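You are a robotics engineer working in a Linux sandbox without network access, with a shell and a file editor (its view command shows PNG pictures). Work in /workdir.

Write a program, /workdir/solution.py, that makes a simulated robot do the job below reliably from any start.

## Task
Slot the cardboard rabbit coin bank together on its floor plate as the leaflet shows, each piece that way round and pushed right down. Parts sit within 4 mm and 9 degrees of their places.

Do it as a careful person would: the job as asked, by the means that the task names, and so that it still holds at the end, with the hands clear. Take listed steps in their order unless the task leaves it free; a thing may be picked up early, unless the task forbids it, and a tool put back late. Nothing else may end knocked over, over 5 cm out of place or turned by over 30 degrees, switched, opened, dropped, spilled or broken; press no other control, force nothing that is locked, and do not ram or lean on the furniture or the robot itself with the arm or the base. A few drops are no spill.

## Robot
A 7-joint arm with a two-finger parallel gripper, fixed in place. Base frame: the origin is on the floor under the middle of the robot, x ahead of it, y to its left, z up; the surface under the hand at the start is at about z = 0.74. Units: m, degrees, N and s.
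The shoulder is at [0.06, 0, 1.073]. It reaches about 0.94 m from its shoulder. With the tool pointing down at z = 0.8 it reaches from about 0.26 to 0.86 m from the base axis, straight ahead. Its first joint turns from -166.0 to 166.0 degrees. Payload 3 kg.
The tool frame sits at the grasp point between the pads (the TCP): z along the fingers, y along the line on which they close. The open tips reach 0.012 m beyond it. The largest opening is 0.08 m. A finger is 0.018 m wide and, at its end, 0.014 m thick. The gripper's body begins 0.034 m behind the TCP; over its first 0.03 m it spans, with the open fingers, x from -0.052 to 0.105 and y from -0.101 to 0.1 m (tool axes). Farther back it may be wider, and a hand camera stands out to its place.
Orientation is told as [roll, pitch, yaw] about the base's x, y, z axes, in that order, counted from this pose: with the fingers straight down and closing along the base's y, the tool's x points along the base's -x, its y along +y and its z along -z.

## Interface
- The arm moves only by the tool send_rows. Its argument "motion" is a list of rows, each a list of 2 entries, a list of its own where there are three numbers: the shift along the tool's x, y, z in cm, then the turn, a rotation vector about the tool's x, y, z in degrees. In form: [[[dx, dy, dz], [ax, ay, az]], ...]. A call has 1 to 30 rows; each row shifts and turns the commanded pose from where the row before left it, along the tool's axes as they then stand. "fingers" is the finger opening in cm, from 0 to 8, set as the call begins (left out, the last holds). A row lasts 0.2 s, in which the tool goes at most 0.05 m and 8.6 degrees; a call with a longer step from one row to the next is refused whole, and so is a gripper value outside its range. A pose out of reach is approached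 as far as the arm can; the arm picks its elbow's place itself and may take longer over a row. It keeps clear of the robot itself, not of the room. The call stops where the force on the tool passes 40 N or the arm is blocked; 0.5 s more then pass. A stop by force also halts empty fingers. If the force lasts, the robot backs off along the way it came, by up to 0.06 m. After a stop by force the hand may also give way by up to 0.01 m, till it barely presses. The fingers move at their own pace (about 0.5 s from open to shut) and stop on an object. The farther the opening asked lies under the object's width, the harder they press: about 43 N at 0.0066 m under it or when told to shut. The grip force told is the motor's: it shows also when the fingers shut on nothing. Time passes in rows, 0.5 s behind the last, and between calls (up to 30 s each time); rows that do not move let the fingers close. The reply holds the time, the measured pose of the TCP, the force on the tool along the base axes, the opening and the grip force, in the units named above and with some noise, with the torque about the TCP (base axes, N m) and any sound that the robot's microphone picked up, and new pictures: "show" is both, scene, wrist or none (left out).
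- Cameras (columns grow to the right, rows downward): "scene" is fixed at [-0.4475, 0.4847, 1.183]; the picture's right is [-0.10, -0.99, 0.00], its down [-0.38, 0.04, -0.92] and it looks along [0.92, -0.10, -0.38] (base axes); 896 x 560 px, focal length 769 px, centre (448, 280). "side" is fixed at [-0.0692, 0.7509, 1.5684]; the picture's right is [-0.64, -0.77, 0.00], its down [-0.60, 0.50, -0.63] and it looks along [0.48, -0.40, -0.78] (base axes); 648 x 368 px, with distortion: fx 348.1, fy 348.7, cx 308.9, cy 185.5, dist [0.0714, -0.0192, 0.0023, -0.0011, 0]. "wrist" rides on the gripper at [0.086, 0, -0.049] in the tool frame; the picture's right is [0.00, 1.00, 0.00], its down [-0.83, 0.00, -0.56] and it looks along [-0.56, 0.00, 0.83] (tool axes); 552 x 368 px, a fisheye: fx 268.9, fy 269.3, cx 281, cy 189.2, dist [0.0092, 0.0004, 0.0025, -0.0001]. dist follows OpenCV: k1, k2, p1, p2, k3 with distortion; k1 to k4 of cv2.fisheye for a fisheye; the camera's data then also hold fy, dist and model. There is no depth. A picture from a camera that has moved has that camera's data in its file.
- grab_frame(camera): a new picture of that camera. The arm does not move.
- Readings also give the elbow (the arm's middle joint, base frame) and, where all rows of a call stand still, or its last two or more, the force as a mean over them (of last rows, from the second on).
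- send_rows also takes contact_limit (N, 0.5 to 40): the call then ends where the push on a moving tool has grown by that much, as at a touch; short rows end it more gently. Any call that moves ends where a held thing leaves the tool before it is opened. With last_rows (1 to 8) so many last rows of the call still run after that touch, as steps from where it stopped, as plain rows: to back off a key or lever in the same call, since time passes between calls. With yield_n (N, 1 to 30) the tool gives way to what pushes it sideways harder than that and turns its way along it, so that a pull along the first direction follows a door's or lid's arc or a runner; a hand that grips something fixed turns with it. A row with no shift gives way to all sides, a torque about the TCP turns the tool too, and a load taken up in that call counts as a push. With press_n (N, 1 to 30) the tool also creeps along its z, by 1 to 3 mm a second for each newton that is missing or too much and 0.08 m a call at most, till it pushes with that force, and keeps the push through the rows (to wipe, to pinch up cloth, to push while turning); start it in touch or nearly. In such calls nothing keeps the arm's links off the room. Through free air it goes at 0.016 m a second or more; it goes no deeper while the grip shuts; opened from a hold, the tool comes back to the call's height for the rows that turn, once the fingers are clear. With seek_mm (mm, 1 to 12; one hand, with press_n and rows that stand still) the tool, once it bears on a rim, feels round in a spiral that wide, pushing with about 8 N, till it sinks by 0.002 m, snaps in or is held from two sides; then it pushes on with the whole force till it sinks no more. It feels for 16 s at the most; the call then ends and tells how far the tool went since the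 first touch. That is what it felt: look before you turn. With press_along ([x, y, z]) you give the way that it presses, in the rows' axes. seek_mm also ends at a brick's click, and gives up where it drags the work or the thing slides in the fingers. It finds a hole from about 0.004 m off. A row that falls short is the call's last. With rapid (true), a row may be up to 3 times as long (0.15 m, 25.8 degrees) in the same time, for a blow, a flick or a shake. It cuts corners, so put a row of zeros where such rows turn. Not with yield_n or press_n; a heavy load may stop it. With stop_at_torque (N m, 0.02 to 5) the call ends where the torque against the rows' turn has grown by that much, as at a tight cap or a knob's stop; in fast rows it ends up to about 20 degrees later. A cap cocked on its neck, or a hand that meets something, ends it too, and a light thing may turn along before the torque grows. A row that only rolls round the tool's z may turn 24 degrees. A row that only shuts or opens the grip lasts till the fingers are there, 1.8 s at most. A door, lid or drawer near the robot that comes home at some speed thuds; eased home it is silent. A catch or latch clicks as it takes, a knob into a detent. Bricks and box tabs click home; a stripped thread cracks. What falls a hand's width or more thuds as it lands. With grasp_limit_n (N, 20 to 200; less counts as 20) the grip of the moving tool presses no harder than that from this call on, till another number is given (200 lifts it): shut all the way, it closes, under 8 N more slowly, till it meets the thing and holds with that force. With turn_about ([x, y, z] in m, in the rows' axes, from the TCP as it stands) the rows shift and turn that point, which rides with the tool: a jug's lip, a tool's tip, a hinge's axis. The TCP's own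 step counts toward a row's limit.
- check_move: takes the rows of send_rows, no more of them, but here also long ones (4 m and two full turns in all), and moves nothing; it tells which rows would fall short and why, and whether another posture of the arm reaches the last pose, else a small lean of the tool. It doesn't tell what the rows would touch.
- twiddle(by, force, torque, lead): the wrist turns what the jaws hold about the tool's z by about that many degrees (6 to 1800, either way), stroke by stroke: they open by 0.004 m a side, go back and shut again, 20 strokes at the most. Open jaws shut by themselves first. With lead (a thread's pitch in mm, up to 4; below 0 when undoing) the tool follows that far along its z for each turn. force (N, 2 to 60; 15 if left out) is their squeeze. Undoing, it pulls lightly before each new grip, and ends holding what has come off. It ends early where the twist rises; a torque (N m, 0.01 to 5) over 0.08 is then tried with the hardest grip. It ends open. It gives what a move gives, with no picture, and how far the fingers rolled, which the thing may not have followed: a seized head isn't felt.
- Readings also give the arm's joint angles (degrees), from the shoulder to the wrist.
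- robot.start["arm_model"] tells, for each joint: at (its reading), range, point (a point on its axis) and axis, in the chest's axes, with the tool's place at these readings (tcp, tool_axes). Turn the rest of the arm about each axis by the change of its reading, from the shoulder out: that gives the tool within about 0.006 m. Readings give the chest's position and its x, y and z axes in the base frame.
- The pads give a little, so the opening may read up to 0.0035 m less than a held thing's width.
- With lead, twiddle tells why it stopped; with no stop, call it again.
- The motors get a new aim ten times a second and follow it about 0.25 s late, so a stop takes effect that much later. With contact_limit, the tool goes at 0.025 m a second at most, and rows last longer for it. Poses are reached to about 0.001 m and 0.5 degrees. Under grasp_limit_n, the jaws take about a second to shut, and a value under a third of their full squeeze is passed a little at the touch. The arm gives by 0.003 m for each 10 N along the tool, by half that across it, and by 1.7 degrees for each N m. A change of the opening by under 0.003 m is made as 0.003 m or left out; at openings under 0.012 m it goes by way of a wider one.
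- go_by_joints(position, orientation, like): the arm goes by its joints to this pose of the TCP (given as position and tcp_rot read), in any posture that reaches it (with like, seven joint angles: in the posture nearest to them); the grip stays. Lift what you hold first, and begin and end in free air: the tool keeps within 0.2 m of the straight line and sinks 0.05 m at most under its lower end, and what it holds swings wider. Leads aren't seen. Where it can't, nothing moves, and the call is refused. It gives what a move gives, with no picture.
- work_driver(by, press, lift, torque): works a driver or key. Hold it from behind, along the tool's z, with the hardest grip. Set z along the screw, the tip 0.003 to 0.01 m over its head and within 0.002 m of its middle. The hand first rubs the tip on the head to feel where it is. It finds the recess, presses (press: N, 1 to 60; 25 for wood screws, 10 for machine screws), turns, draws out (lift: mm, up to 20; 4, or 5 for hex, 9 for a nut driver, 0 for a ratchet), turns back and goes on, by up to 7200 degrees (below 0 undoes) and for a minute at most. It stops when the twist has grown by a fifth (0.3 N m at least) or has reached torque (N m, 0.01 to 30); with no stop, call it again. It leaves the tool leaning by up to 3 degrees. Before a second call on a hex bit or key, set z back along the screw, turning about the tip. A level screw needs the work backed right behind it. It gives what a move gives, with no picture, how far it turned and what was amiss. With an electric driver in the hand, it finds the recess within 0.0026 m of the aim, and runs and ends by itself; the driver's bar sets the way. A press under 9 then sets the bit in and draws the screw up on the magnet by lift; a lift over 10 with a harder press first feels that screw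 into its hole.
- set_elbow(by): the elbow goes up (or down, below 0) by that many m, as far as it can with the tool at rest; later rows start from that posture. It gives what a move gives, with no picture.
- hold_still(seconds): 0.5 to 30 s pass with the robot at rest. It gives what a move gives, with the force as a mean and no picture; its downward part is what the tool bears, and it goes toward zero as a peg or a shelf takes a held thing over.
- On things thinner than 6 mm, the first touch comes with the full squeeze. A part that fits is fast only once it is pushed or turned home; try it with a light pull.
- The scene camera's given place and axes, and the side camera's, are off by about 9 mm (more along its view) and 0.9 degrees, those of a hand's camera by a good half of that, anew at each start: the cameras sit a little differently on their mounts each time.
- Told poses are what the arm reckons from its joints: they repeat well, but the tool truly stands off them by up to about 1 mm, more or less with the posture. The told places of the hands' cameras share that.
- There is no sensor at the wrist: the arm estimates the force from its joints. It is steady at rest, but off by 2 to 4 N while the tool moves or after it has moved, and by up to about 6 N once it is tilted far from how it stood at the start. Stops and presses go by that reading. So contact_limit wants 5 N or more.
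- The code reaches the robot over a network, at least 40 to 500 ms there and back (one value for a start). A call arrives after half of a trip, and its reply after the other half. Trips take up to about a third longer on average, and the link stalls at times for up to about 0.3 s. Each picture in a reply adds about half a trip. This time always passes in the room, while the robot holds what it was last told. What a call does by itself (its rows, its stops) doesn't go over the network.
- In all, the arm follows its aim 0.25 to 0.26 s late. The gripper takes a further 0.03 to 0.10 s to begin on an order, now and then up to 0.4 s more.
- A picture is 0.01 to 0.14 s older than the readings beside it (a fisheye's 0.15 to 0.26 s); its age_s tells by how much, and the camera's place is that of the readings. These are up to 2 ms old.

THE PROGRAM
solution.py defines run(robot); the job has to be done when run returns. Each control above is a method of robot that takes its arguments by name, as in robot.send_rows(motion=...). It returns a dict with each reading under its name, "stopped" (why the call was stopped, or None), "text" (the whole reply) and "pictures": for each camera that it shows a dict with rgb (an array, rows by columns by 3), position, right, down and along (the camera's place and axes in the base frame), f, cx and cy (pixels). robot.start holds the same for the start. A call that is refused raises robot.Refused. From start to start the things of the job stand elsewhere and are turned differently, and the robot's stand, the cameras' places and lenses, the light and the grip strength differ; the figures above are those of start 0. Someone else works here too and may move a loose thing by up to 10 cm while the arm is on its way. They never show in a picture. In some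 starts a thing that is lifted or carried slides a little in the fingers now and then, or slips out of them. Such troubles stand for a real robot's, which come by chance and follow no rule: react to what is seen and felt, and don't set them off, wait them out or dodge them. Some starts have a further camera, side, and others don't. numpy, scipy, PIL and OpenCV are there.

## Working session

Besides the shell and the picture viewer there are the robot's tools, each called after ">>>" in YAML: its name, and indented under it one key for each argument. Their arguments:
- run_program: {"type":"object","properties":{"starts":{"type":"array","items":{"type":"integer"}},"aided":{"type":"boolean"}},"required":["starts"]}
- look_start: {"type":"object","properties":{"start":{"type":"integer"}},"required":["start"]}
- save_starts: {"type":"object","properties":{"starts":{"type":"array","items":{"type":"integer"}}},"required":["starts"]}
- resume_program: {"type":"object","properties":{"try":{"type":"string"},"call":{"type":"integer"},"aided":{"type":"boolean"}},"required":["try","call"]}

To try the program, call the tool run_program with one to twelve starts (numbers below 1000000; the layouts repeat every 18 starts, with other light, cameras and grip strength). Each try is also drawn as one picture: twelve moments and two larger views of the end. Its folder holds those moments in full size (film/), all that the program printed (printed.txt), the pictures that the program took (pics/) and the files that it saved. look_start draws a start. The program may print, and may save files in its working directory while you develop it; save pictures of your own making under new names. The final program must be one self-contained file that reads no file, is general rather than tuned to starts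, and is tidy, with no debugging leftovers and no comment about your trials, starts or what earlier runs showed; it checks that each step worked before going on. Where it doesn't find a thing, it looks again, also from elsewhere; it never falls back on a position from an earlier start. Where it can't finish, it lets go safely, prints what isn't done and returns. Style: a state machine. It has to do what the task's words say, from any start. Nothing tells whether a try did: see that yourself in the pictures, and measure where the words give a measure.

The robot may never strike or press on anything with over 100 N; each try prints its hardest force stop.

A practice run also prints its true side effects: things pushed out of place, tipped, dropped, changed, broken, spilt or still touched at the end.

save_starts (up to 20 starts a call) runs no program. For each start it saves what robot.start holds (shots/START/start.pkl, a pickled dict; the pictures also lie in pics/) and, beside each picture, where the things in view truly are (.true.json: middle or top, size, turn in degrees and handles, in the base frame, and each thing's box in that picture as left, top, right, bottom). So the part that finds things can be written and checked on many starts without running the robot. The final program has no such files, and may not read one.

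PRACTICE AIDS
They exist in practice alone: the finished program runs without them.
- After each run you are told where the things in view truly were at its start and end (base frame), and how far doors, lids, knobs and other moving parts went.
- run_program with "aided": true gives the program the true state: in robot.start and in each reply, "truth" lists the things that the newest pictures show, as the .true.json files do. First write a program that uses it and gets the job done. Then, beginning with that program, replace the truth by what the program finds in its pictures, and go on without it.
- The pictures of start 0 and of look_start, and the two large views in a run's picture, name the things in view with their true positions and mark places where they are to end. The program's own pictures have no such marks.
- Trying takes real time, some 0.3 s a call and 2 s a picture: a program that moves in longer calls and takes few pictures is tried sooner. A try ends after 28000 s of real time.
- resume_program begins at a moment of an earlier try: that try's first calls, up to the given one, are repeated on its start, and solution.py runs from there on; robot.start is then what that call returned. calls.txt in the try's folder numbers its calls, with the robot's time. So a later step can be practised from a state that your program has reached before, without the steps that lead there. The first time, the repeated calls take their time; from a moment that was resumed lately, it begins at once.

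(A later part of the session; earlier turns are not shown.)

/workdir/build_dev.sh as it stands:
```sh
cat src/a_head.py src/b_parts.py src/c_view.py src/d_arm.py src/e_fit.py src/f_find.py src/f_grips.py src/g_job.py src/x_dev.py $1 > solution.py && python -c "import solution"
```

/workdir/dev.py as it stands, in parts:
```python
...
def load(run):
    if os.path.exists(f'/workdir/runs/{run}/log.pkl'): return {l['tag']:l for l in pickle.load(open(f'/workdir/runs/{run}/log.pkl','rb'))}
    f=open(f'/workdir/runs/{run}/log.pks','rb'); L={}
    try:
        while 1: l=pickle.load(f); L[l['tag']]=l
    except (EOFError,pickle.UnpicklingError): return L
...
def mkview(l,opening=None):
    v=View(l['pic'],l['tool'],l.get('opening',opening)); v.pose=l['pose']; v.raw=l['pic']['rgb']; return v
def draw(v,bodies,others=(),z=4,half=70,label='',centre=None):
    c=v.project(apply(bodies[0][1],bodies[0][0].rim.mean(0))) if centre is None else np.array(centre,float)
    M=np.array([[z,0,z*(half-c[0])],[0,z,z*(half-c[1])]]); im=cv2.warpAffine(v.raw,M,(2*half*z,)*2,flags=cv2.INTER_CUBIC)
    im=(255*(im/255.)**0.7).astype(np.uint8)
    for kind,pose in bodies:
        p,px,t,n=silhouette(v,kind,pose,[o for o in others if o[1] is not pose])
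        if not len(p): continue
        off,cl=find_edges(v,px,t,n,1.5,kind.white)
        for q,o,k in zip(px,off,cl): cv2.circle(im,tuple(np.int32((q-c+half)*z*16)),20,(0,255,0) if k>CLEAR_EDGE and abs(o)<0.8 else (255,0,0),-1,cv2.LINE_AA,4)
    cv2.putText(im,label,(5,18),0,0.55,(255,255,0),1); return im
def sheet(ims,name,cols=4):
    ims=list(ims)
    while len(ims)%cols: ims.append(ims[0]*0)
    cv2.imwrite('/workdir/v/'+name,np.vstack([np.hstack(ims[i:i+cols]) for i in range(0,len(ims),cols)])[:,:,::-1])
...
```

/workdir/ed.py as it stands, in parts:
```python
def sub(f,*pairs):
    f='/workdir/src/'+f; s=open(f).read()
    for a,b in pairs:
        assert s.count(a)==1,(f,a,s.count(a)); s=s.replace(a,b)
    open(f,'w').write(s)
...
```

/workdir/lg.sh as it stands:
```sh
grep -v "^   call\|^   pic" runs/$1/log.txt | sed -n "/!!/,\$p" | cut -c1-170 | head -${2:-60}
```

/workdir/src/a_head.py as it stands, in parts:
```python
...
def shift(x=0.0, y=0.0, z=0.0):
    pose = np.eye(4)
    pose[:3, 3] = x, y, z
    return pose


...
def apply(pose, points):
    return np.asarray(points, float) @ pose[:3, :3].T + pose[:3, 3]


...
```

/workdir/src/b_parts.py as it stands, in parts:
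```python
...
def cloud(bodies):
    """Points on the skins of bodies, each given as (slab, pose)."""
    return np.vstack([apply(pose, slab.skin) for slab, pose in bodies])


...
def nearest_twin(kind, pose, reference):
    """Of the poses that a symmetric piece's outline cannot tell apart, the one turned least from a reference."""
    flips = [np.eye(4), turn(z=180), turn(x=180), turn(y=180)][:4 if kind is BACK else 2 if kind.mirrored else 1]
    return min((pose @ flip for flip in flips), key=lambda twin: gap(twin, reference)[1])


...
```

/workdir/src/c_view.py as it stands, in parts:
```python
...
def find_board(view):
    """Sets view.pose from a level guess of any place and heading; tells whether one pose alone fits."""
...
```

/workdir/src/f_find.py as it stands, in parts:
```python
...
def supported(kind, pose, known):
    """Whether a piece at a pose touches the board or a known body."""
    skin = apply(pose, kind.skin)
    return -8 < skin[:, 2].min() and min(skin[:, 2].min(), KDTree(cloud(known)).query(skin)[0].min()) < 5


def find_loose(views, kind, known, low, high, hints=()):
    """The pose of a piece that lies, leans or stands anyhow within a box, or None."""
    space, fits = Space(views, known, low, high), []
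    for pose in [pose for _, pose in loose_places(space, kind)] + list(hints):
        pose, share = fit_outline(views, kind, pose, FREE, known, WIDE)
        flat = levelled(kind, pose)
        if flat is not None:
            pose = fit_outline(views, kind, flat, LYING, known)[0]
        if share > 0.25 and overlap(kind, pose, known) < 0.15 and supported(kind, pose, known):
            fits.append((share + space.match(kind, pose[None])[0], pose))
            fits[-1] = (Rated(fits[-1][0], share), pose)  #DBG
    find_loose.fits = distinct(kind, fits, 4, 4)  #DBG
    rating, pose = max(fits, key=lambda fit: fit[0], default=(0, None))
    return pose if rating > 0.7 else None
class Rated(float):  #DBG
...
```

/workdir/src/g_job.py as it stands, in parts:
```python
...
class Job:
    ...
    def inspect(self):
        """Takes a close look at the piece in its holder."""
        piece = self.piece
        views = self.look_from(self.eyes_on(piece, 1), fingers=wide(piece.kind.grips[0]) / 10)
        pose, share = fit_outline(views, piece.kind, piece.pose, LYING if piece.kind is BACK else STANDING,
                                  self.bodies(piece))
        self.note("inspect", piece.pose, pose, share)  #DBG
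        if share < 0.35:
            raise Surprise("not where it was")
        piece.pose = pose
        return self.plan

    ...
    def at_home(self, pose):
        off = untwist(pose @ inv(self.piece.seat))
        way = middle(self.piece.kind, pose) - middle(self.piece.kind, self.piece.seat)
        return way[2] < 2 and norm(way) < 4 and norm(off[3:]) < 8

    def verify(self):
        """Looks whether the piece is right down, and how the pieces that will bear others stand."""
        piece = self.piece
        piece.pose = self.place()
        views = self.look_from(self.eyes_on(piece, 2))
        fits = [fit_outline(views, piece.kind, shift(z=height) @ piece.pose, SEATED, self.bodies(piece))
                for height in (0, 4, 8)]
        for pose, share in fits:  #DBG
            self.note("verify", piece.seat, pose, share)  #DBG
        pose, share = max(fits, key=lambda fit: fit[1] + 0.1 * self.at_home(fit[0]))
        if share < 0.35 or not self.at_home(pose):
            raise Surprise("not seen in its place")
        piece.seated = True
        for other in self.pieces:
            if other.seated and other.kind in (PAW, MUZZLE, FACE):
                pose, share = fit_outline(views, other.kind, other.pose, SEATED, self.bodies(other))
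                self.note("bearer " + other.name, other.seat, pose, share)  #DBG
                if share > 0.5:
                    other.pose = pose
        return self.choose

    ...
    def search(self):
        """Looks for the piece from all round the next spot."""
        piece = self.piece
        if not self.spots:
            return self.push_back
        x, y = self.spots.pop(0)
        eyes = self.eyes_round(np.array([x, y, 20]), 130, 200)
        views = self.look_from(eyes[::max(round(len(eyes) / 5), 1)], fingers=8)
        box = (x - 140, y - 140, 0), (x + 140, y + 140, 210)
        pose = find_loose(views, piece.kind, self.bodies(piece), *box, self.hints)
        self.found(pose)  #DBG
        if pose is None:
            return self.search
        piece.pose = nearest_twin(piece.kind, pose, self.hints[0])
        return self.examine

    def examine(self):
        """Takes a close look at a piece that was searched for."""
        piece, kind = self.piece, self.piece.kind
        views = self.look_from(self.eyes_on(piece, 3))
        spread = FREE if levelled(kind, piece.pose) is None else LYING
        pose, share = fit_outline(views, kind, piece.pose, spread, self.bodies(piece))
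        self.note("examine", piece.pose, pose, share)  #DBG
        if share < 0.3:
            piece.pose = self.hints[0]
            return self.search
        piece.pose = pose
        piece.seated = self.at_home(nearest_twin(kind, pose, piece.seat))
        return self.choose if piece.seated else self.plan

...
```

```bash
cd /workdir; cp tmp/src_v2/b_parts.py tmp/src_v2/e_fit.py src/; sed -i 's/,1.5,kind.white)/,1.5)/' dev.py; python - <<'E'
from ed import *
sub('f_find.py',
('''    """Whether a piece at a pose touches the board or a known body."""
    skin = apply(pose, kind.skin)
    return -8 < skin[:, 2].min() and min(skin[:, 2].min(), KDTree(cloud(known)).query(skin)[0].min()) < 5
''','''    """Whether a piece at a pose can rest on the board, a holder or a known body."""
    skin = apply(pose, kind.skin)
    return -8 < skin[:, 2].min() < 12 or KDTree(cloud(known)).query(skin)[0].min() < 5
'''),
('''    return pose if rating > 0.7 else None''','''    return pose if rating > least else None'''),
('def find_loose(views, kind, known, low, high, hints=()):','def find_loose(views, kind, known, low, high, hints=(), least=0.7):'))
sub('g_job.py',
('*box, self.hints)','*box, self.hints, least=0.45)'),
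('''        if share < 0.3:
            piece.pose = self.hints[0]''','''        if share < 0.35:
            piece.pose = self.hints[0]'''),
('''        piece.seated = self.at_home(nearest_twin(kind, pose, piece.seat))
        return self.choose if piece.seated else self.plan''','''        return self.verify if self.at_home(nearest_twin(kind, pose, piece.seat)) else self.plan'''),
('if share < 0.35 or not self.at_home(pose):','if share < 0.3 or not self.at_home(pose):'))
E
for s in 200 202 203 205; do echo "#### $s"; sh lg.sh 015_start$s 400 | grep "!!\|found\|examine \[\|grip span\|lower\|stand_aside" | awk '/found/{n++; if(n>2)next} !/found/{n=0} {print}' | head -42; done
```

```text
#### 200
!! dropped 9/24
   found 1.64 share 0.86 [287.7  20.   48.6] n [-23. -82. -53.]
   found 1.45 share 0.66 [288.   21.6  49.5] n [-22. -85. -49.]
   examine [-0.2 -0.4 -0.3 -0.7 -0.  -0.5] 0.8
   grip span 4.0 tool [309.5   0.3  77.3  34.5  31.9  -4.8] aside None
   lower [ 0.3  0.  -0.4  0.3  0.2  0.1] 0.45
   found 0.31 share 0.36 [-1.7 -0.1 79.8] n [  -0.    2. -100.]
   found 0.46 share 0.26 [132.6 -74.8  33.1] n [99. -5.  9.]
#### 202
!! dropped 12/20
   found 0.78 share 0.76 [ 5.8 28.  40.4] n [ -0. 100.   1.]
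   examine [ 0.  -0.1  0.5  0.3  0.1 -0. ] 0.95
   grip span 4.0 tool [-325.    80.2   56.2    0.3   20.2   -0. ] aside None
   lower [ 0.  -0.   0.3  0.  -0.   0.2] -0.31
   grip span 4.0 tool [185.2  80.6  86.7  -0.1  -0.    0.1] aside None
   lower [-0.8 -0.2 -6.6 -0.   0.1  0.2] 6.61
   grip span 4.0 tool [325.1  80.5  82.7  -0.1  -0.    0.3] aside None
   lower [-0.5 -0.2 -0.3  0.2 -0.   0.2] 0.35
   found 0.38 share 0.39 [-2.2 -0.2 75.9] n [ -0. -11. -99.]
   found 0.29 share 0.35 [-0.6 -1.1 81. ] n [  -1.    1. -100.]
#### 203
!! dropped 8/20
   found 0.90 share 0.82 [-138.1   67.8   40.3] n [  1. 100.   0.]
   found 0.50 share 0.41 [-121.7   66.    39. ] n [  1. 100.   5.]
   examine [-0.   0.2 -0.1  0.2  0.2 -0.1] 0.94
   grip span 4.0 tool [-144.    67.8   55.4    0.2   -0.    -0.4] aside None
   lower [  0.4   0.4 -18.5   0.1  -0.2   0.1] 18.46
   lower [  0.1  -0.1 -18.3  -0.3   0.1  -0.3] 18.26
   lower [  0.   -0.4 -18.2   0.2   0.1  -0.2] 18.16
   lower [ -0.1   0.1 -18.3   0.1  -0.2   0.2] 18.26
   lower [ -0.3  -0.8 -18.5  -0.2   0.2  -0.3] 18.46
   lower [  0.1   0.6 -18.4  -0.2   0.1   0.2] 18.36
   lower [  0.3   0.4 -20.6   0.1  -0.2  -0.3] 20.56
!! blocked
== stand_aside far flank
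   found 1.72 share 0.88 [  -1.8 -136.5   40.1] n [ -1. 100.   0.]
   found 1.25 share 0.58 [  -1.9 -136.5   39.7] n [   1. -100.   -0.]
   examine [-0.   0.   0.3 -0.3 -0.   0. ] 0.92
   grip span 4.0 tool [  -7.7 -136.2   55.6   -0.2   -0.1    0.4] aside None
   lower [-0.4 -0.4  0.3 -0.1  0.   0. ] -0.31
   grip span 4.0 tool [-310.9   80.1   63.2    0.2   40.2    0.1] aside None
   lower [ 0.3  0.2 -0.5  0.  -0.2 -0.1] 0.21
   grip span 4.0 tool [185.2  80.3  86.8   0.    0.    0. ] aside None
   lower [-0.9  0.3 -0.4 -0.2  0.1 -0.2] 0.37
   grip span 4.0 tool [325.1  80.5  82.8  -0.2  -0.1   0.1] aside None
   lower [-0.9 -0.1 -0.1 -0.   0.1 -0.2] 0.06
   found 0.34 share 0.40 [-1.  -0.3 80.7] n [  -2.   -1. -100.]
   found 0.25 share 0.28 [-0.9 -0.5 77.7] n [-12.  -5. -99.]
#### 205
!! dropped 6/24
   found 1.30 share 0.85 [185.1 137.7   8.3] n [ -0. -26. -97.]
   examine [-0.1  2.  -0.1  1.4  0.  -0.1] 0.63
   grip span 28.0 tool [ 129.1  101.5   30.2   38.2  -20.7 -172.2] aside [  34.4 -104.5    2.8  -52.4  -90.7   90.7]
== stand_aside chest
   found 1.41 share 0.81 [  -1.4 -113.3    7.5] n [  -0.    7. -100.]
   examine [-0.   0.2 -0.   0.2  0.1  0.6] 0.76
   grip span 62.0 tool [ -28.8 -141.7   18.9   16.4  -49.7   26.7] aside [  -0. -134.    0.    0.    0.   60.]
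!! not in the fingers
   found 1.55 share 0.89 [   2.9 -119.8    2.9] n [  -0.    1. -100.]
   examine [-0.  -0.1  0.5 -0.4 -0.  -0.2] 0.88
   grip span 72.0 tool [ -19.3 -137.9   16.    -0.2  -50.    -0.4] aside [  21.7 -146.6   72.4  -32.5  121.4   17. ]
== stand_aside chest
   found 1.58 share 0.79 [  48.3 -130.5   61.7] n [-49.  87.   0.]
   found 1.58 share 0.79 [  48.3 -130.5   61.7] n [ 49. -87.   0.]
   examine [ 0.1  0.1  0.  -0.  -0.2  0. ] 0.78
   grip span 4.0 tool [  68.5 -118.9   84.6  -16.9   64.1   26.3] aside [  -0. -134.    0.    0.    0.   30.]
== stand_aside chest
   found 1.65 share 0.81 [  -0.6 -133.9   54.8] n [ 50. -87.   0.]
   found 1.64 share 0.81 [  -0.6 -133.9   54.7] n [-50.  87.  -0.]
   examine [ 0.   0.1  0.2  0.1  0.  -0.1] 0.8
   grip span 4.0 tool [  -0.6 -133.9   84.9    0.1    0.    30. ] aside None
   lower [ 0.2  0.1  0.1 -0.2  0.2  0.1] -0.07
   grip span 4.0 tool [325.2  80.   82.8  -0.  -20.    0.1] aside None
!! dropped 8/24
   found 1.73 share 0.86 [300.8  31.5  37.7] n [  1. -75. -66.]
   found 1.07 share 0.35 [305.5  32.4  33. ] n [ -3. -70. -71.]
   examine [-0.3 -0.3 -0.2  0.   0.5 -0.3] 0.83
   grip span 4.0 tool [ 314.9    8.7   62.9  -15.4   62.  -163.6] aside [  -0. -154.    0.    0.    0.    0.]
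== stand_aside rump
   found 1.83 share 0.89 [   0.  -153.4   47.4] n [   0. -100.   -0.]
   found 1.82 share 0.89 [   0.  -153.4   47.4] n [ -0. 100.   0.]
   examine [-0.   0.1  0.3  0.   0.   0.2] 0.86
   grip span 4.0 tool [  -0.1 -153.5   80.8    0.3   -0.1    0.3] aside None
   lower [ 0.1 -0.3 -0.  -0.1 -0.1  0.3] 0.03
   found 0.52 share 0.31 [133.6 -80.4  31.6] n [-100.   -1.   -7.]
   found 0.34 share 0.35 [-1.9  0.2 75.9] n [-14.  -5. -99.]
```

```bash
cd /workdir; sh build_dev.sh src/x_drop.py
```

```text
(no output)
```

>>> run_program:
  starts: [206,207,208,209,210,211]
  aided: true

```text
start 206: the program ran to its end; ended at 1383 s after 381 calls; force stops 1, the hardest at 40 N; side effects: none; picture: runs/016_start206/film.png
truly, at the start (base frame, m): rabbit flank middle [0.412, 0.667, 0.789], turned -45.0 degrees; rabbit flank middle [0.309, 0.77, 0.789], turned -45.0 degrees; rabbit chest middle [0.67, 0.409, 0.804], turned -45.0 degrees; rabbit rump middle [0.769, 0.31, 0.797], turned -45.0 degrees; hind foot middle [0.256, 0.484, 0.763], turned -45.0 degrees; hind foot middle [0.185, 0.554, 0.763], turned -45.0 degrees; rabbit tail middle [0.313, 0.54, 0.771], turned -45.0 degrees; front paw middle [0.482, 0.257, 0.768], turned -45.0 degrees; front paw middle [0.546, 0.194, 0.768], turned -45.0 degrees; rabbit carrot middle [0.221, 0.632, 0.763], turned -45.0 degrees; rabbit muzzle middle [0.358, 0.608, 0.788], turned -45.0 degrees; rabbit face middle [0.27, 0.696, 0.783], turned -45.0 degrees; whisker piece middle [0.631, 0.222, 0.765], turned -45.0 degrees; rabbit ear middle [0.613, 0.353, 0.793], turned -45.0 degrees; rabbit ear middle [0.673, 0.293, 0.793], turned -45.0 degrees; slotted rabbit back middle [0.542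, 0.31, 0.759], turned -45.0 degrees
truly, at the end (base frame, m): rabbit flank middle [0.506, 0.497, 0.788], turned -45.0 degrees; rabbit flank middle [0.468, 0.459, 0.788], turned -45.0 degrees; rabbit chest middle [0.456, 0.509, 0.81], turned -135.0 degrees; rabbit rump middle [0.509, 0.455, 0.803], turned -135.0 degrees; hind foot middle [0.481, 0.556, 0.769], turned -45.0 degrees; hind foot middle [0.408, 0.483, 0.769], turned -45.0 degrees; rabbit tail middle [0.521, 0.443, 0.83], turned -45.0 degrees; front paw middle [0.471, 0.546, 0.802], turned -45.0 degrees; front paw middle [0.419, 0.494, 0.802], turned -45.0 degrees; rabbit carrot middle [0.437, 0.526, 0.812], turned 45.0 degrees; rabbit muzzle middle [0.442, 0.523, 0.849], turned -45.0 degrees; rabbit face middle [0.445, 0.52, 0.87], turned -135.0 degrees; whisker piece middle [0.577, 0.251, 0.749], turned -83.0 degrees; rabbit ear middle [0.613, 0.352, 0.793], turned -45.0 degrees; rabbit ear middle [0.673, 0.292, 0.793], turned -45.0 degrees; slotted rabbit back middle [0.483, 0.482, 0.823], turned 135.0 degrees
back:dropped 20/30 | aside | near paw:dropped 9/20 | muzzle:dropped 5/14 | whiskers:dropped 7/25 | whiskers:not in the fin | whiskers:not in the fin | whiskers:not in the fin | whiskers:not in the fin | whiskers:not in the fin | whiskers:not in the fin | whiskers:not in the fin | aside | whiskers:stopped in row
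undone ['whiskers']
drawn 0.0 probes 0 t 1382.6

start 207: the program ran to its end; ended at 1108 s after 322 calls; force stops 0; side effects: none; picture: runs/016_start207/film.png
truly, at the start (base frame, m): rabbit flank middle [0.447, 0.632, 0.789], turned -45.0 degrees; rabbit flank middle [0.344, 0.735, 0.789], turned -45.0 degrees; rabbit chest middle [0.705, 0.374, 0.804], turned -45.0 degrees; rabbit rump middle [0.804, 0.275, 0.797], turned -45.0 degrees; hind foot middle [0.291, 0.448, 0.763], turned -45.0 degrees; hind foot middle [0.221, 0.519, 0.763], turned -45.0 degrees; rabbit tail middle [0.348, 0.505, 0.771], turned -45.0 degrees; front paw middle [0.518, 0.222, 0.768], turned -45.0 degrees; front paw middle [0.581, 0.158, 0.768], turned -45.0 degrees; rabbit carrot middle [0.256, 0.597, 0.763], turned -45.0 degrees; rabbit muzzle middle [0.394, 0.572, 0.788], turned -45.0 degrees; rabbit face middle [0.305, 0.66, 0.783], turned -45.0 degrees; whisker piece middle [0.666, 0.187, 0.765], turned -45.0 degrees; rabbit ear middle [0.648, 0.318, 0.793], turned -45.0 degrees; rabbit ear middle [0.708, 0.257, 0.793], turned -45.0 degrees; slotted rabbit back middle [0.578, 0.275, 0.759], turned -45.0 degrees
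truly, at the end (base frame, m): rabbit flank middle [0.541, 0.462, 0.788], turned -45.0 degrees; rabbit flank middle [0.503, 0.424, 0.788], turned -45.0 degrees; rabbit chest middle [0.491, 0.475, 0.81], turned -135.0 degrees; rabbit rump middle [0.545, 0.421, 0.803], turned -135.0 degrees; hind foot middle [0.517, 0.522, 0.769], turned -44.0 degrees; hind foot middle [0.444, 0.449, 0.769], turned -45.0 degrees; rabbit tail middle [0.556, 0.409, 0.829], turned -45.0 degrees; front paw middle [0.507, 0.511, 0.802], turned -45.0 degrees; front paw middle [0.454, 0.459, 0.802], turned -45.0 degrees; rabbit carrot middle [0.473, 0.491, 0.812], turned 45.0 degrees; rabbit muzzle middle [0.478, 0.489, 0.849], turned -47.0 degrees; rabbit face middle [0.481, 0.486, 0.87], turned -135.0 degrees; whisker piece middle [0.463, 0.505, 0.854], turned -138.0 degrees; rabbit ear middle [0.473, 0.47, 0.915], turned -45.0 degrees; rabbit ear middle [0.496, 0.493, 0.915], turned -43.0 degrees; slotted rabbit back middle [0.518, 0.448, 0.823], turned 135.0 degrees
near paw:dropped 9/20 | muzzle:dropped 10/14 | face:dropped 10/24 | aside | aside | whiskers:dropped 19/25
undone []
drawn 0.0 probes 1 t 1108.2

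start 208: the program ran to its end; ended at 1331 s after 362 calls; force stops 0; side effects: bank head on the floor; picture: runs/016_start208/film.png
truly, at the start (base frame, m): rabbit flank middle [0.376, 0.632, 0.789], turned -45.0 degrees; rabbit flank middle [0.274, 0.735, 0.789], turned -45.0 degrees; rabbit chest middle [0.634, 0.374, 0.804], turned -45.0 degrees; rabbit rump middle [0.733, 0.275, 0.797], turned -45.0 degrees; hind foot middle [0.221, 0.448, 0.763], turned -45.0 degrees; hind foot middle [0.15, 0.519, 0.763], turned -45.0 degrees; rabbit tail middle [0.277, 0.505, 0.771], turned -45.0 degrees; front paw middle [0.447, 0.222, 0.768], turned -45.0 degrees; front paw middle [0.511, 0.158, 0.768], turned -45.0 degrees; rabbit carrot middle [0.185, 0.597, 0.763], turned -45.0 degrees; rabbit muzzle middle [0.323, 0.572, 0.788], turned -45.0 degrees; rabbit face middle [0.235, 0.66, 0.783], turned -45.0 degrees; whisker piece middle [0.595, 0.187, 0.765], turned -45.0 degrees; rabbit ear middle [0.578, 0.318, 0.793], turned -45.0 degrees; rabbit ear middle [0.638, 0.257, 0.793], turned -45.0 degrees; slotted rabbit back middle [0.507, 0.275, 0.759], turned -45.0 degrees
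truly, at the end (base frame, m): rabbit flank middle [0.432, 0.424, 0.788], turned -45.0 degrees; rabbit flank middle [0.47, 0.462, 0.788], turned -45.0 degrees; rabbit chest middle [0.42, 0.474, 0.81], turned -135.0 degrees; rabbit rump middle [0.474, 0.42, 0.803], turned -135.0 degrees; hind foot middle [0.446, 0.522, 0.769], turned -44.0 degrees; hind foot middle [0.373, 0.448, 0.769], turned -45.0 degrees; rabbit tail middle [0.485, 0.409, 0.829], turned -45.0 degrees; front paw middle [0.436, 0.511, 0.802], turned -45.0 degrees; front paw middle [0.383, 0.459, 0.802], turned -45.0 degrees; rabbit carrot middle [0.402, 0.49, 0.812], turned 45.0 degrees; rabbit muzzle middle [0.264, -0.01, 0.002], turned 93.0 degrees; rabbit face middle [0.233, 0.659, 0.783], turned -45.0 degrees; whisker piece middle [0.595, 0.186, 0.765], turned -45.0 degrees; rabbit ear middle [0.577, 0.317, 0.793], turned -45.0 degrees; rabbit ear middle [0.637, 0.257, 0.793], turned -45.0 degrees; slotted rabbit back middle [0.447, 0.447, 0.823], turned -45.0 degrees
back:dropped 24/30 | aside | far paw:dropped 10/19 | aside | near paw:dropped 12/20 | aside | muzzle:dropped 7/14 | muzzle:not in the fin | muzzle:not in the fin | GAVE UP
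undone ['muzzle']
drawn 0.0 probes 1 t 1331.4

start 209: the program ran to its end; ended at 29 s after 15 calls; force stops 0; side effects: none; picture: runs/016_start209/film.png
truly, at the start (base frame, m): rabbit flank middle [0.412, 0.738, 0.789], turned -45.0 degrees; rabbit flank middle [0.309, 0.841, 0.789], turned -45.0 degrees; rabbit chest middle [0.67, 0.48, 0.804], turned -45.0 degrees; rabbit rump middle [0.769, 0.381, 0.797], turned -45.0 degrees; hind foot middle [0.256, 0.554, 0.763], turned -45.0 degrees; hind foot middle [0.185, 0.625, 0.763], turned -45.0 degrees; rabbit tail middle [0.313, 0.611, 0.771], turned -45.0 degrees; front paw middle [0.482, 0.328, 0.768], turned -45.0 degrees; front paw middle [0.546, 0.264, 0.768], turned -45.0 degrees; rabbit carrot middle [0.221, 0.703, 0.763], turned -45.0 degrees; rabbit muzzle middle [0.358, 0.678, 0.788], turned -45.0 degrees; rabbit face middle [0.27, 0.767, 0.783], turned -45.0 degrees; whisker piece middle [0.631, 0.293, 0.765], turned -45.0 degrees; rabbit ear middle [0.613, 0.424, 0.793], turned -45.0 degrees; rabbit ear middle [0.673, 0.364, 0.793], turned -45.0 degrees; slotted rabbit back middle [0.542, 0.381, 0.759], turned -45.0 degrees
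truly, at the end (base frame, m): rabbit flank middle [0.412, 0.738, 0.789], turned -45.0 degrees; rabbit flank middle [0.309, 0.841, 0.789], turned -45.0 degrees; rabbit chest middle [0.67, 0.48, 0.804], turned -45.0 degrees; rabbit rump middle [0.769, 0.381, 0.797], turned -45.0 degrees; hind foot middle [0.256, 0.554, 0.763], turned -45.0 degrees; hind foot middle [0.185, 0.625, 0.763], turned -45.0 degrees; rabbit tail middle [0.313, 0.611, 0.771], turned -45.0 degrees; front paw middle [0.482, 0.328, 0.768], turned -45.0 degrees; front paw middle [0.546, 0.264, 0.768], turned -45.0 degrees; rabbit carrot middle [0.221, 0.703, 0.763], turned -45.0 degrees; rabbit muzzle middle [0.358, 0.678, 0.788], turned -45.0 degrees; rabbit face middle [0.27, 0.767, 0.783], turned -45.0 degrees; whisker piece middle [0.631, 0.293, 0.765], turned -45.0 degrees; rabbit ear middle [0.613, 0.424, 0.793], turned -45.0 degrees; rabbit ear middle [0.673, 0.364, 0.793], turned -45.0 degrees; slotted rabbit back middle [0.542, 0.381, 0.759], turned -45.0 degrees
:out of reach | :out of reach | :out of reach | :out of reach | :out of reach | :out of reach | :out of reach | :out of reach | :out of reach
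undone ['far flank']
drawn 0.0 probes 0 t 28.4

start 210: the program ran to its end; ended at 773 s after 205 calls; force stops 0; side effects: none; picture: runs/016_start210/film.png
truly, at the start (base frame, m): rabbit flank middle [0.412, 0.597, 0.789], turned -45.0 degrees; rabbit flank middle [0.309, 0.699, 0.789], turned -45.0 degrees; rabbit chest middle [0.67, 0.339, 0.804], turned -45.0 degrees; rabbit rump middle [0.769, 0.24, 0.797], turned -45.0 degrees; hind foot middle [0.256, 0.413, 0.763], turned -45.0 degrees; hind foot middle [0.185, 0.484, 0.763], turned -45.0 degrees; rabbit tail middle [0.313, 0.469, 0.771], turned -45.0 degrees; front paw middle [0.482, 0.187, 0.768], turned -45.0 degrees; front paw middle [0.546, 0.123, 0.768], turned -45.0 degrees; rabbit carrot middle [0.221, 0.561, 0.763], turned -45.0 degrees; rabbit muzzle middle [0.358, 0.537, 0.788], turned -45.0 degrees; rabbit face middle [0.27, 0.625, 0.783], turned -45.0 degrees; whisker piece middle [0.631, 0.151, 0.765], turned -45.0 degrees; rabbit ear middle [0.613, 0.282, 0.793], turned -45.0 degrees; rabbit ear middle [0.673, 0.222, 0.793], turned -45.0 degrees; slotted rabbit back middle [0.542, 0.24, 0.759], turned -45.0 degrees
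truly, at the end (base frame, m): rabbit flank middle [0.469, 0.39, 0.788], turned -46.0 degrees; rabbit flank middle [0.508, 0.428, 0.788], turned -46.0 degrees; rabbit chest middle [0.458, 0.441, 0.81], turned -136.0 degrees; rabbit rump middle [0.404, 0.349, 0.754], turned -2.0 degrees; hind foot middle [0.258, 0.413, 0.763], turned -45.0 degrees; hind foot middle [0.187, 0.483, 0.763], turned -45.0 degrees; rabbit tail middle [0.315, 0.469, 0.771], turned -45.0 degrees; front paw middle [0.485, 0.187, 0.768], turned -45.0 degrees; front paw middle [0.549, 0.123, 0.768], turned -45.0 degrees; rabbit carrot middle [0.223, 0.561, 0.763], turned -45.0 degrees; rabbit muzzle middle [0.36, 0.537, 0.788], turned -45.0 degrees; rabbit face middle [0.272, 0.625, 0.783], turned -45.0 degrees; whisker piece middle [0.633, 0.151, 0.765], turned -45.0 degrees; rabbit ear middle [0.614, 0.281, 0.793], turned -45.0 degrees; rabbit ear middle [0.676, 0.223, 0.793], turned -45.0 degrees; slotted rabbit back middle [0.545, 0.24, 0.759], turned -45.0 degrees
far flank:dropped 19/23 | rump:dropped 17/25 | aside | rump:not in the fin | rump:not in the fin | rump:stopped in row | rump:not in the fin | rump:not in the fin | aside | rump:stopped in row | rump:not in the fin | rump:not in the fin
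undone ['rump']
drawn 0.0 probes 0 t 772.8

start 211: the program ran to its end; ended at 1051 s after 283 calls; force stops 0; side effects: none; picture: runs/016_start211/film.png
truly, at the start (base frame, m): rabbit flank middle [0.376, 0.632, 0.789], turned -45.0 degrees; rabbit flank middle [0.274, 0.735, 0.789], turned -45.0 degrees; rabbit chest middle [0.634, 0.374, 0.804], turned -45.0 degrees; rabbit rump middle [0.733, 0.275, 0.797], turned -45.0 degrees; hind foot middle [0.221, 0.448, 0.763], turned -45.0 degrees; hind foot middle [0.15, 0.519, 0.763], turned -45.0 degrees; rabbit tail middle [0.277, 0.505, 0.771], turned -45.0 degrees; front paw middle [0.447, 0.222, 0.768], turned -45.0 degrees; front paw middle [0.511, 0.158, 0.768], turned -45.0 degrees; rabbit carrot middle [0.185, 0.597, 0.763], turned -45.0 degrees; rabbit muzzle middle [0.323, 0.572, 0.788], turned -45.0 degrees; rabbit face middle [0.235, 0.66, 0.783], turned -45.0 degrees; whisker piece middle [0.595, 0.187, 0.765], turned -45.0 degrees; rabbit ear middle [0.578, 0.318, 0.793], turned -45.0 degrees; rabbit ear middle [0.638, 0.258, 0.793], turned -45.0 degrees; slotted rabbit back middle [0.507, 0.275, 0.759], turned -45.0 degrees
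truly, at the end (base frame, m): rabbit flank middle [0.432, 0.425, 0.788], turned -45.0 degrees; rabbit flank middle [0.471, 0.463, 0.788], turned -45.0 degrees; rabbit chest middle [0.421, 0.475, 0.81], turned -135.0 degrees; rabbit rump middle [0.474, 0.421, 0.803], turned -135.0 degrees; hind foot middle [0.221, 0.448, 0.763], turned -45.0 degrees; hind foot middle [0.15, 0.519, 0.763], turned -45.0 degrees; rabbit tail middle [0.304, 0.396, 0.749], turned -167.0 degrees; front paw middle [0.447, 0.222, 0.768], turned -45.0 degrees; front paw middle [0.511, 0.158, 0.768], turned -45.0 degrees; rabbit carrot middle [0.185, 0.597, 0.763], turned -45.0 degrees; rabbit muzzle middle [0.323, 0.572, 0.788], turned -45.0 degrees; rabbit face middle [0.235, 0.66, 0.783], turned -45.0 degrees; whisker piece middle [0.595, 0.187, 0.765], turned -45.0 degrees; rabbit ear middle [0.578, 0.318, 0.793], turned -45.0 degrees; rabbit ear middle [0.638, 0.258, 0.793], turned -45.0 degrees; slotted rabbit back middle [0.447, 0.449, 0.823], turned 135.0 degrees
near flank:dropped 13/18 | tail:dropped 7/18 | tail:not in the fin | tail:not in the fin | aside | tail:not in the fin | aside | tail:out of reach | tail:out of reach | tail:out of reach | tail:out of reach | tail:out of reach
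undone ['tail']
drawn 0.0 probes 6 t 1051.4
```

```bash
cd /workdir; head -24 runs/016_start209/log.txt | cut -c1-420; cat > lg.sh <<'E'
grep -v "^   pic" runs/$1/log.txt | sed -n "/== carry $2/,\$p" | grep "!!\|found\|examine \[\|grip span\|lower\|stand_aside\|STOP\|grasp_limit\|verify \[" | awk '/found/{n++; if(n>1)next} !/found/{n=0} {print}' | sed 's/ j \[[^]]*\]//; s/; the commanded.*//' | cut -c1-200 | head -${3:-60}
E
echo; sh lg.sh 016_start206 whiskers; echo; sh lg.sh 016_start208 muzzle 24
```

```text
== locate 
   call 14 {'show': 'wrist'} t 3.5 F [0.1, -0.5, -1.7] w 0.08 0.1 j [91.7, -18.4, -4.4, 137.5, -1.7, 60.7, 9.3]  
   pic -1 locate0
   call 8 {'show': 'wrist'} t 5.9 F [0.5, 0.3, -0.3] w 0.08 0.1 j [78.4, -23.5, -16.2, 141.2, -7.0, 61.8, 12.3]  
   pic -1 locate1
   call 12 {'show': 'wrist'} t 9.1 F [1.7, -0.3, -0.6] w 0.08 0.2 j [104.3, -13.8, 6.9, 133.1, 1.9, 60.8, 5.5]  
   pic -1 locate2
   call 16 {'show': 'wrist'} t 13.1 F [0.4, 0.7, -1.7] w 0.08 0.1 j [62.7, -29.9, -26.9, 144.3, -14.5, 63.6, 16.3]  
   pic -1 locate3
   call 19 {'show': 'wrist'} t 17.6 F [-0.5, -0.8, -2.2] w 0.08 0.2 j [160.7, -44.8, -37.7, 149.9, -27.4, 70.5, 38.8]  ["out of reach, approached as far as the arm can: row 12 (row 12: the arm would meet the robot's body; short by 0.011 m and 2.0 degrees)"]
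!! out of reach
== recover 
   call 5 {} t 19.4 F [-1.6, 0.2, -2.7] w 0.08 0.0 j [162.1, -46.7, -36.2, 145.8, -26.5, 76.0, 39.4]  
== locate 
   call 7 {'show': 'wrist'} t 20.4 F [-1.0, 0.8, -1.4] w 0.08 0.0 j [162.4, -46.0, -36.5, 145.6, -26.3, 75.5, 39.3]  ["out of reach, approached as far as the arm can: row 1 (row 1: the arm would meet the robot's body; short by 0.032 m and 3.0 degrees)"]
!! out of reach
== recover 
   call 5 {} t 22.2 F [0.8, 1.0, -3.0] w 0.08 0.0 j [162.8, -46.5, -35.1, 142.3, -25.3, 79.2, 39.1]  ["out of reach, approached as far as the arm can: row 5 (row 5: the arm would meet the robot's body; short by 0.007 m and 0.0 degrees)"]
!! out of reach
== recover 
   call 5 {} t 23.1 F [0.7, 1.0, -3.1] w 0.08 0.1 j [162.8, -46.5, -35.1, 142.3, -25.3, 79.2, 39.1]  ["out of reach, approached as far as the arm can: row 1 (row 1: the arm would meet the robot's body; short by 0.007 m and 0.0 degrees)"]
!! out of reach
== recover 
   call 5 {} t 24.0 F [0.8, 1.1, -3.1] w 0.08 0.0 j [162.8, -46.5, -35.1, 142.3, -25.3, 79.2, 39.1]  ["out of reach, approached as far as the arm can: row 1 (row 1: the arm would meet the robot's body; short by 0.007 m and 0.0 degrees)"]

   call 25 {'show': 'wrist'} t 876.0 F [-2.1, 1.6, 0.8] w 0.0 15.2 STOP dropped 7/25 
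!! dropped 7/25
   found 0.95 share 0.76 [289.1 -62.7  10.4] n [  1. -51. -86.]
   examine [-0.1 -0.1  0.1  1.  -0.2  1.3] 0.58
   grip span 23.8 tool [272.  -71.9  31.2   6.5 -23.7  74. ] aside [  -6.2 -161.9    2.8  -69.3  -69.3   69.3]
   call 1 {'fingers': 0, 'grasp_limit_n': 20} t 939.4 F [-2.4, 1.7, 0.9] w 0.0 17.0  
!! not in the fingers
   found 1.05 share 0.67 [289.1 -54.    9.3] n [  2. -33. -95.]
   examine [-0.4  0.   0.1 -0.3  0.1 -1. ] 0.61
   grip span 23.8 tool [277.2 -68.6  28.2  24.2 -24.8  90.7] aside [  -6.2 -161.9    2.8  -69.3  -69.3   69.3]
   call 1 {'fingers': 0, 'grasp_limit_n': 20} t 992.1 F [-1.1, 3.2, 4.6] w 0.0 17.9  
!! not in the fingers
   found 1.04 share 0.66 [286.9 -47.9   9.3] n [ 11. -29. -95.]
   examine [ 0.2 -0.1  0.1  0.7 -0.6  0.3] 0.65
   grip span 26.1 tool [276.9 -52.3  23.8  10.5 -40.3  66.8] aside [  -5.4 -165.     2.8  -52.4  -90.7   90.7]
   call 1 {'fingers': 0, 'grasp_limit_n': 20} t 1058.4 F [0.7, 3.9, 4.8] w 0.0 17.2  
!! not in the fingers
   found 1.06 share 0.68 [285.3 -48.2   9.3] n [ 12. -30. -95.]
   examine [-0.1 -0.1  0.   0.5 -0.4  0.1] 0.64
   grip span 26.1 tool [275.1 -52.7  23.7   9.9 -40.5  66.7] aside [  -5.4 -165.     2.8  -52.4  -90.7   90.7]
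   call 1 {'fingers': 0, 'grasp_limit_n': 20} t 1125.1 F [0.5, 3.9, 2.1] w 0.0 16.7  
!! not in the fingers
   found 1.08 share 0.69 [281.5 -51.2   9.3] n [  6. -31. -95.]
   examine [ 0.2 -0.1  0.1  1.4 -0.4  0.5] 0.62
   grip span 17.8 tool [257.9 -67.4  27.5   9.4 -38.4  61.4] aside [  -5.4 -165.     2.8  -52.4  -90.7   90.7]
   call 1 {'fingers': 0, 'grasp_limit_n': 20} t 1190.4 F [-1.0, 2.1, 0.4] w 0.0 16.4  
!! not in the fingers
   found 1.07 share 0.66 [286.6 -44.5   8.8] n [  9. -26. -96.]
   examine [ 0.  -0.1  0.  -0.2 -0.4 -0.1] 0.62
   grip span 15.1 tool [264.4 -66.1  26.6   9.4 -42.5  60.5] aside [  -5.4 -165.     2.8  -52.4  -90.7   90.7]
   call 1 {'fingers': 0, 'grasp_limit_n': 20} t 1256.2 F [-1.5, 2.1, 1.4] w 0.0 16.7  
!! not in the fingers
   found 1.05 share 0.63 [287.3 -42.5   8.7] n [ 13. -24. -96.]
   examine [ 0.1 -0.3 -0.   0.5 -0.7 -0.1] 0.63
   grip span 25.5 tool [ 270.5  -55.6   23.9   22.7   -2.1 -110. ] aside [  -6.2 -161.9    2.8  -69.3  -69.3   69.3]
   call 1 {'fingers': 0, 'grasp_limit_n': 20} t 1326.8 F [-2.6, 3.4, 2.9] w 0.0 17.0  
!! not in the fingers
   found 1.09 share 0.73 [309.6 -52.7  10.3] n [  3. -25. -97.]
   examine [-0.3 -0.2  0.1 -0.4 -0.2 -0.7] 0.54
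   grip span 32.0 tool [300.4 -55.5  24.6  11.7 -40.5  60. ] aside [  53.1 -167.3    2.8  -29.6  110.4 -110.4]
   call 1 {'fingers': 0, 'grasp_limit_n': 20} t 1376.7 F [-0.5, 3.5, 0.8] w 0.0308 22.0  
== stand_aside whiskers
   call 30 {} t 1380.9 F [-0.8, 1.1, -1.2] w 0.0 16.0 STOP stopped in row 18: the held thing left the tool
!! stopped in row 18: the held thing left the tool

   call 14 {'show': 'wrist'} t 857.3 F [0.4, -0.2, 0.6] w 0.0 32.3 STOP dropped 7/14 
!! dropped 7/14
   found 1.39 share 0.74 [-174.2   37.6   14.2] n [ -0. -35. -94.]
   examine [ 0.1 -1.7 -0.  -2.2  0.1 -1.4] 0.69
   grip span 10.7 tool [-143.4   14.2   37.2  -14.2   22.1  126. ] aside [ -59.9 -139.5    2.8  -29.6 -110.4  110.4]
   call 1 {'fingers': 0, 'grasp_limit_n': 20} t 914.0 F [-1.6, -0.1, 0.8] w 0.0 22.3  
!! not in the fingers
   found 1.55 share 0.72 [-174.3   38.1   14.6] n [  1. -38. -93.]
   examine [ 0.  -1.2 -0.4 -0.2  0.1 -2.1] 0.68
   grip span 74.4 tool [-172.9   28.6   29.2    1.9  -39.2   54.5] aside [  -0.7 -124.6   22.    19.    70.8  -25.8]
   call 1 {'fingers': 0, 'grasp_limit_n': 20} t 974.3 F [3.3, 6.2, 5.3] w 0.0203 19.1  
!! not in the fingers
   found 0.16 share 0.26 [-148.2  170.5   31. ] n [-11.  92.  36.]
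```

```bash
cd /workdir; sh lg.sh 016_start210 rump 60; echo; sh lg.sh 016_start211 tail 50
```

```text
   call 25 {'show': 'wrist'} t 228.0 F [0.2, -0.4, -1.2] w 0.0 31.0 STOP dropped 17/25 
!! dropped 17/25
   found 0.69 share 0.26 [113.5  30.5  48.9] n [ 93.  34. -14.]
   examine [ 0.2  1.4  1.5  3.7 -2.4 -0.1] 0.24
   found 1.31 share 0.66 [139.8  36.8  19.2] n [   1.    1. -100.]
   examine [-0.2 -0.2  0.5 -0.3  0.  -0.1] 0.62
   grip span 15.9 tool [ 88.3  66.   32.3  35.4  -4.9 163.2] aside [  38.9 -114.4    2.8  -52.4  -90.7   90.7]
   call 1 {'fingers': 0, 'grasp_limit_n': 20} t 364.4 F [2.0, -0.8, 2.0] w 0.013 18.0  
== stand_aside rump
   found 1.83 share 0.87 [   3.  -125.6    2.9] n [  -1.   -0. -100.]
   examine [ 0.2 -0.2  0.5 -0.5 -0.1  0.1] 0.89
   grip span 75.8 tool [ -29.4 -150.5   16.1   17.3  -47.9   37.4] aside [  -0. -154.    0.    0.    0.   60.]
   call 1 {'fingers': 0, 'grasp_limit_n': 20} t 429.5 F [-1.5, -0.6, 2.5] w 0.0005 0.1  
!! not in the fingers
   found 1.81 share 0.86 [  10.9 -115.2    2.8] n [  -1.   -1. -100.]
   examine [ 0.1 -0.2  0.6 -0.5 -0.1  0.1] 0.88
   grip span 73.6 tool [ -27.1 -132.2   16.     8.4  -49.5   18.7] aside [  -0. -154.    0.    0.    0.   60.]
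   call 1 {'fingers': 0, 'grasp_limit_n': 20} t 481.6 F [0.4, 0.6, -2.2] w 0.031 0.1 STOP stopped in row 1: the held thing left the tool
   call 1 {'fingers': 0, 'grasp_limit_n': 20} t 485.3 F [-4.1, -0.9, 0.2] w 0.0603 19.4  
!! not in the fingers
   call 5 {} t 486.3 F [-0.2, -0.4, -5.0] w 0.0455 0.1 STOP stopped in row 2: the held thing left the tool
!! stopped in row 2: the held thing left the tool
   found 1.82 share 0.87 [  12.6 -116.2    2.8] n [  -1.   -1. -100.]
   examine [ 0.1 -0.2  0.2 -0.3 -0.   0.1] 0.85
   grip span 73.6 tool [ -25.1 -134.5   16.2    9.2  -49.2   20.5] aside [  -0. -154.    0.    0.    0.   60.]
   call 1 {'fingers': 0, 'grasp_limit_n': 20} t 541.7 F [-1.1, 0.8, 3.9] w 0.0 19.0  
!! not in the fingers
   found 1.82 share 0.87 [  14.2 -117.2    2.8] n [  -1.   -1. -100.]
   examine [ 0.1 -0.2  0.3 -0.2  0.   0. ] 0.85
   grip span 73.6 tool [ -23.4 -136.2   16.3    9.7  -49.2   21.4] aside [  -0. -154.    0.    0.    0.   60.]
   call 1 {'fingers': 0, 'grasp_limit_n': 20} t 596.2 F [0.7, -1.0, -0.5] w 0.0389 0.0 STOP stopped in row 1: the held thing left the tool
   call 1 {'fingers': 0, 'grasp_limit_n': 20} t 602.5 F [-0.3, 1.2, 3.0] w 0.0 0.1  
!! not in the fingers
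   found 1.83 share 0.88 [  20.2 -119.4    2.8] n [  -0.   -1. -100.]
   examine [-0.1 -0.3  0.4 -0.3  0.1  0. ] 0.89
   grip span 15.9 tool [  73.5 -138.5   16.3   -0.5  -25.    -1.5] aside [  38.9 -114.4    2.8  -52.4  -90.7   90.7]
   call 1 {'fingers': 0, 'grasp_limit_n': 20} t 658.1 F [-1.7, 2.0, -0.9] w 0.0137 19.6  
== stand_aside rump
   call 16 {'show': 'wrist'} t 659.4 F [0.0, -0.4, -2.7] w 0.0 25.0 STOP stopped in row 4: the held thing left the tool
!! stopped in row 4: the held thing left the tool
   found 1.32 share 0.79 [ 19.7 -81.5   9.1] n [  0.  11. -99.]
   examine [-0.2 -0.5  0.  -0.3  0.2  0.6] 0.75
   grip span 73.2 tool [ 50.2 -87.6  22.1  73.2 -14.9 155. ] aside [  64.8 -133.1   92.4   40.9 -152.8    8.1]
   call 1 {'fingers': 0, 'grasp_limit_n': 20} t 715.5 F [0.3, -0.7, -1.3] w 0.0 12.8  
!! not in the fingers
   found 1.58 share 0.75 [   5.1 -105.1    7.8] n [   0.   10. -100.]
   examine [-0.3 -0.9  0.  -1.2  0.3  1.4] 0.72
   grip span 70.1 tool [  37.7 -117.4   20.6   68.2  -18.4  144.7] aside [  42.7 -143.1   95.1  170.5  -45.7   16.1]
   call 1 {'fingers': 0, 'grasp_limit_n': 20} t 770.6 F [0.7, -1.8, -2.0] w 0.0 24.8  
!! not in the fingers

   call 18 {'show': 'wrist'} t 313.9 F [-0.5, 0.2, 0.0] w 0.0 16.3 STOP dropped 7/18 
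!! dropped 7/18
   found 1.16 share 0.82 [-184.2 -103.2   13.6] n [-12. -54.  83.]
   examine [ 0.  -0.6  0.  -3.1  0.1  2.2] 0.61
   grip span 26.5 tool [-207.1  -96.6   29.     9.2  -41.6  -53. ] aside [  -2.  -176.9   44.    89.6   24.  -125. ]
   call 1 {'fingers': 0, 'grasp_limit_n': 20} t 440.8 F [-1.8, 0.9, -1.2] w 0.0 16.9  
!! not in the fingers
   found -0.08 share 0.42 [52.8  3.2 99.7] n [-11.  99.  -1.]
   examine [-0.3  0.1 -0.3  0.1  0.2  0.1] 0.76
   grip span 29.6 tool [-179.2 -125.8   16.    17.5   20.5  -78.2] aside [   8.7 -149.9   22.1  -36.6  -21.1 -115.6]
   call 1 {'fingers': 0, 'grasp_limit_n': 20} t 541.4 F [-1.3, -1.5, 7.0] w 0.0 12.5  
!! not in the fingers
   found 0.51 share 0.87 [-192.6 -108.3    2.6] n [ -1.   0. 100.]
   examine [-0.  -0.   0.2 -0.1  0.1 -0. ] 0.77
   grip span 57.5 tool [-195.4 -114.8   13.3    0.2   -0.4 -106.7] aside [   1.1 -147.4    2.8   52.4  -90.7  -90.7]
   call 1 {'fingers': 0, 'grasp_limit_n': 20} t 591.8 F [0.9, 0.8, -1.5] w 0.0569 20.8  
== stand_aside tail
   found 0.77 share 0.87 [   1.7 -162.5    2.7] n [ -0.   1. 100.]
   examine [ 0.2  0.1 -0.3 -0.  -0.3  0. ] 0.73
   grip span 31.0 tool [ -14.9 -177.4   16.2    7.4  -49.5   17.2] aside [  -8.7 -149.9   18.7  -18.4  -31.8  -58. ]
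   call 1 {'fingers': 0, 'grasp_limit_n': 20} t 644.9 F [-1.6, 3.3, -1.3] w 0.0 16.6  
!! not in the fingers
   found 0.75 share 0.86 [   8.9 -158.5    2.7] n [ -0.   1. 100.]
   examine [ 0.1  0.2 -0.2  0.1 -0.2  0. ] 0.71
   grip span 42.1 tool [  10.8 -168.7   16.4  -28.9   13.6  128.1] aside [ -44.9 -162.6   53.9   29.3   16.9 -117.2]
   call 1 {'fingers': 0, 'grasp_limit_n': 20} t 700.0 F [-1.0, 1.7, 0.5] w 0.0407 21.1  
== stand_aside tail
!! out of reach
!! out of reach
!! out of reach
!! out of reach
!! out of reach
```

```bash
cd /workdir; ls runs/016_start209/pics | head; python - <<'E'
from dev import *
L=load('016_start209'); ims=[]
for t,l in list(L.items())[:4]:
    v=mkview(l); v.pose=shift(z=-747)@v.told
    r=find_board(v); print(t,r,getattr(v,'note',None),getattr(v,'margin',None),v.green.mean())
    ims+=[l['pic']['rgb'],np.uint8(np.dstack([v.green*255]*3))]
sheet(ims,'x.png',4)
E
```

```text
000_scene.json
000_scene.png
000_side.json
000_side.png
000_wrist.json
000_wrist.png
001_wrist.json
001_wrist.png
002_wrist.json
002_wrist.png
-1 locate0 False None None 0.0033573566
-1 locate1 False None None 0.0035739604
-1 locate2 False None None 0.001974047
-1 locate3 False None None 0.0034065847
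```

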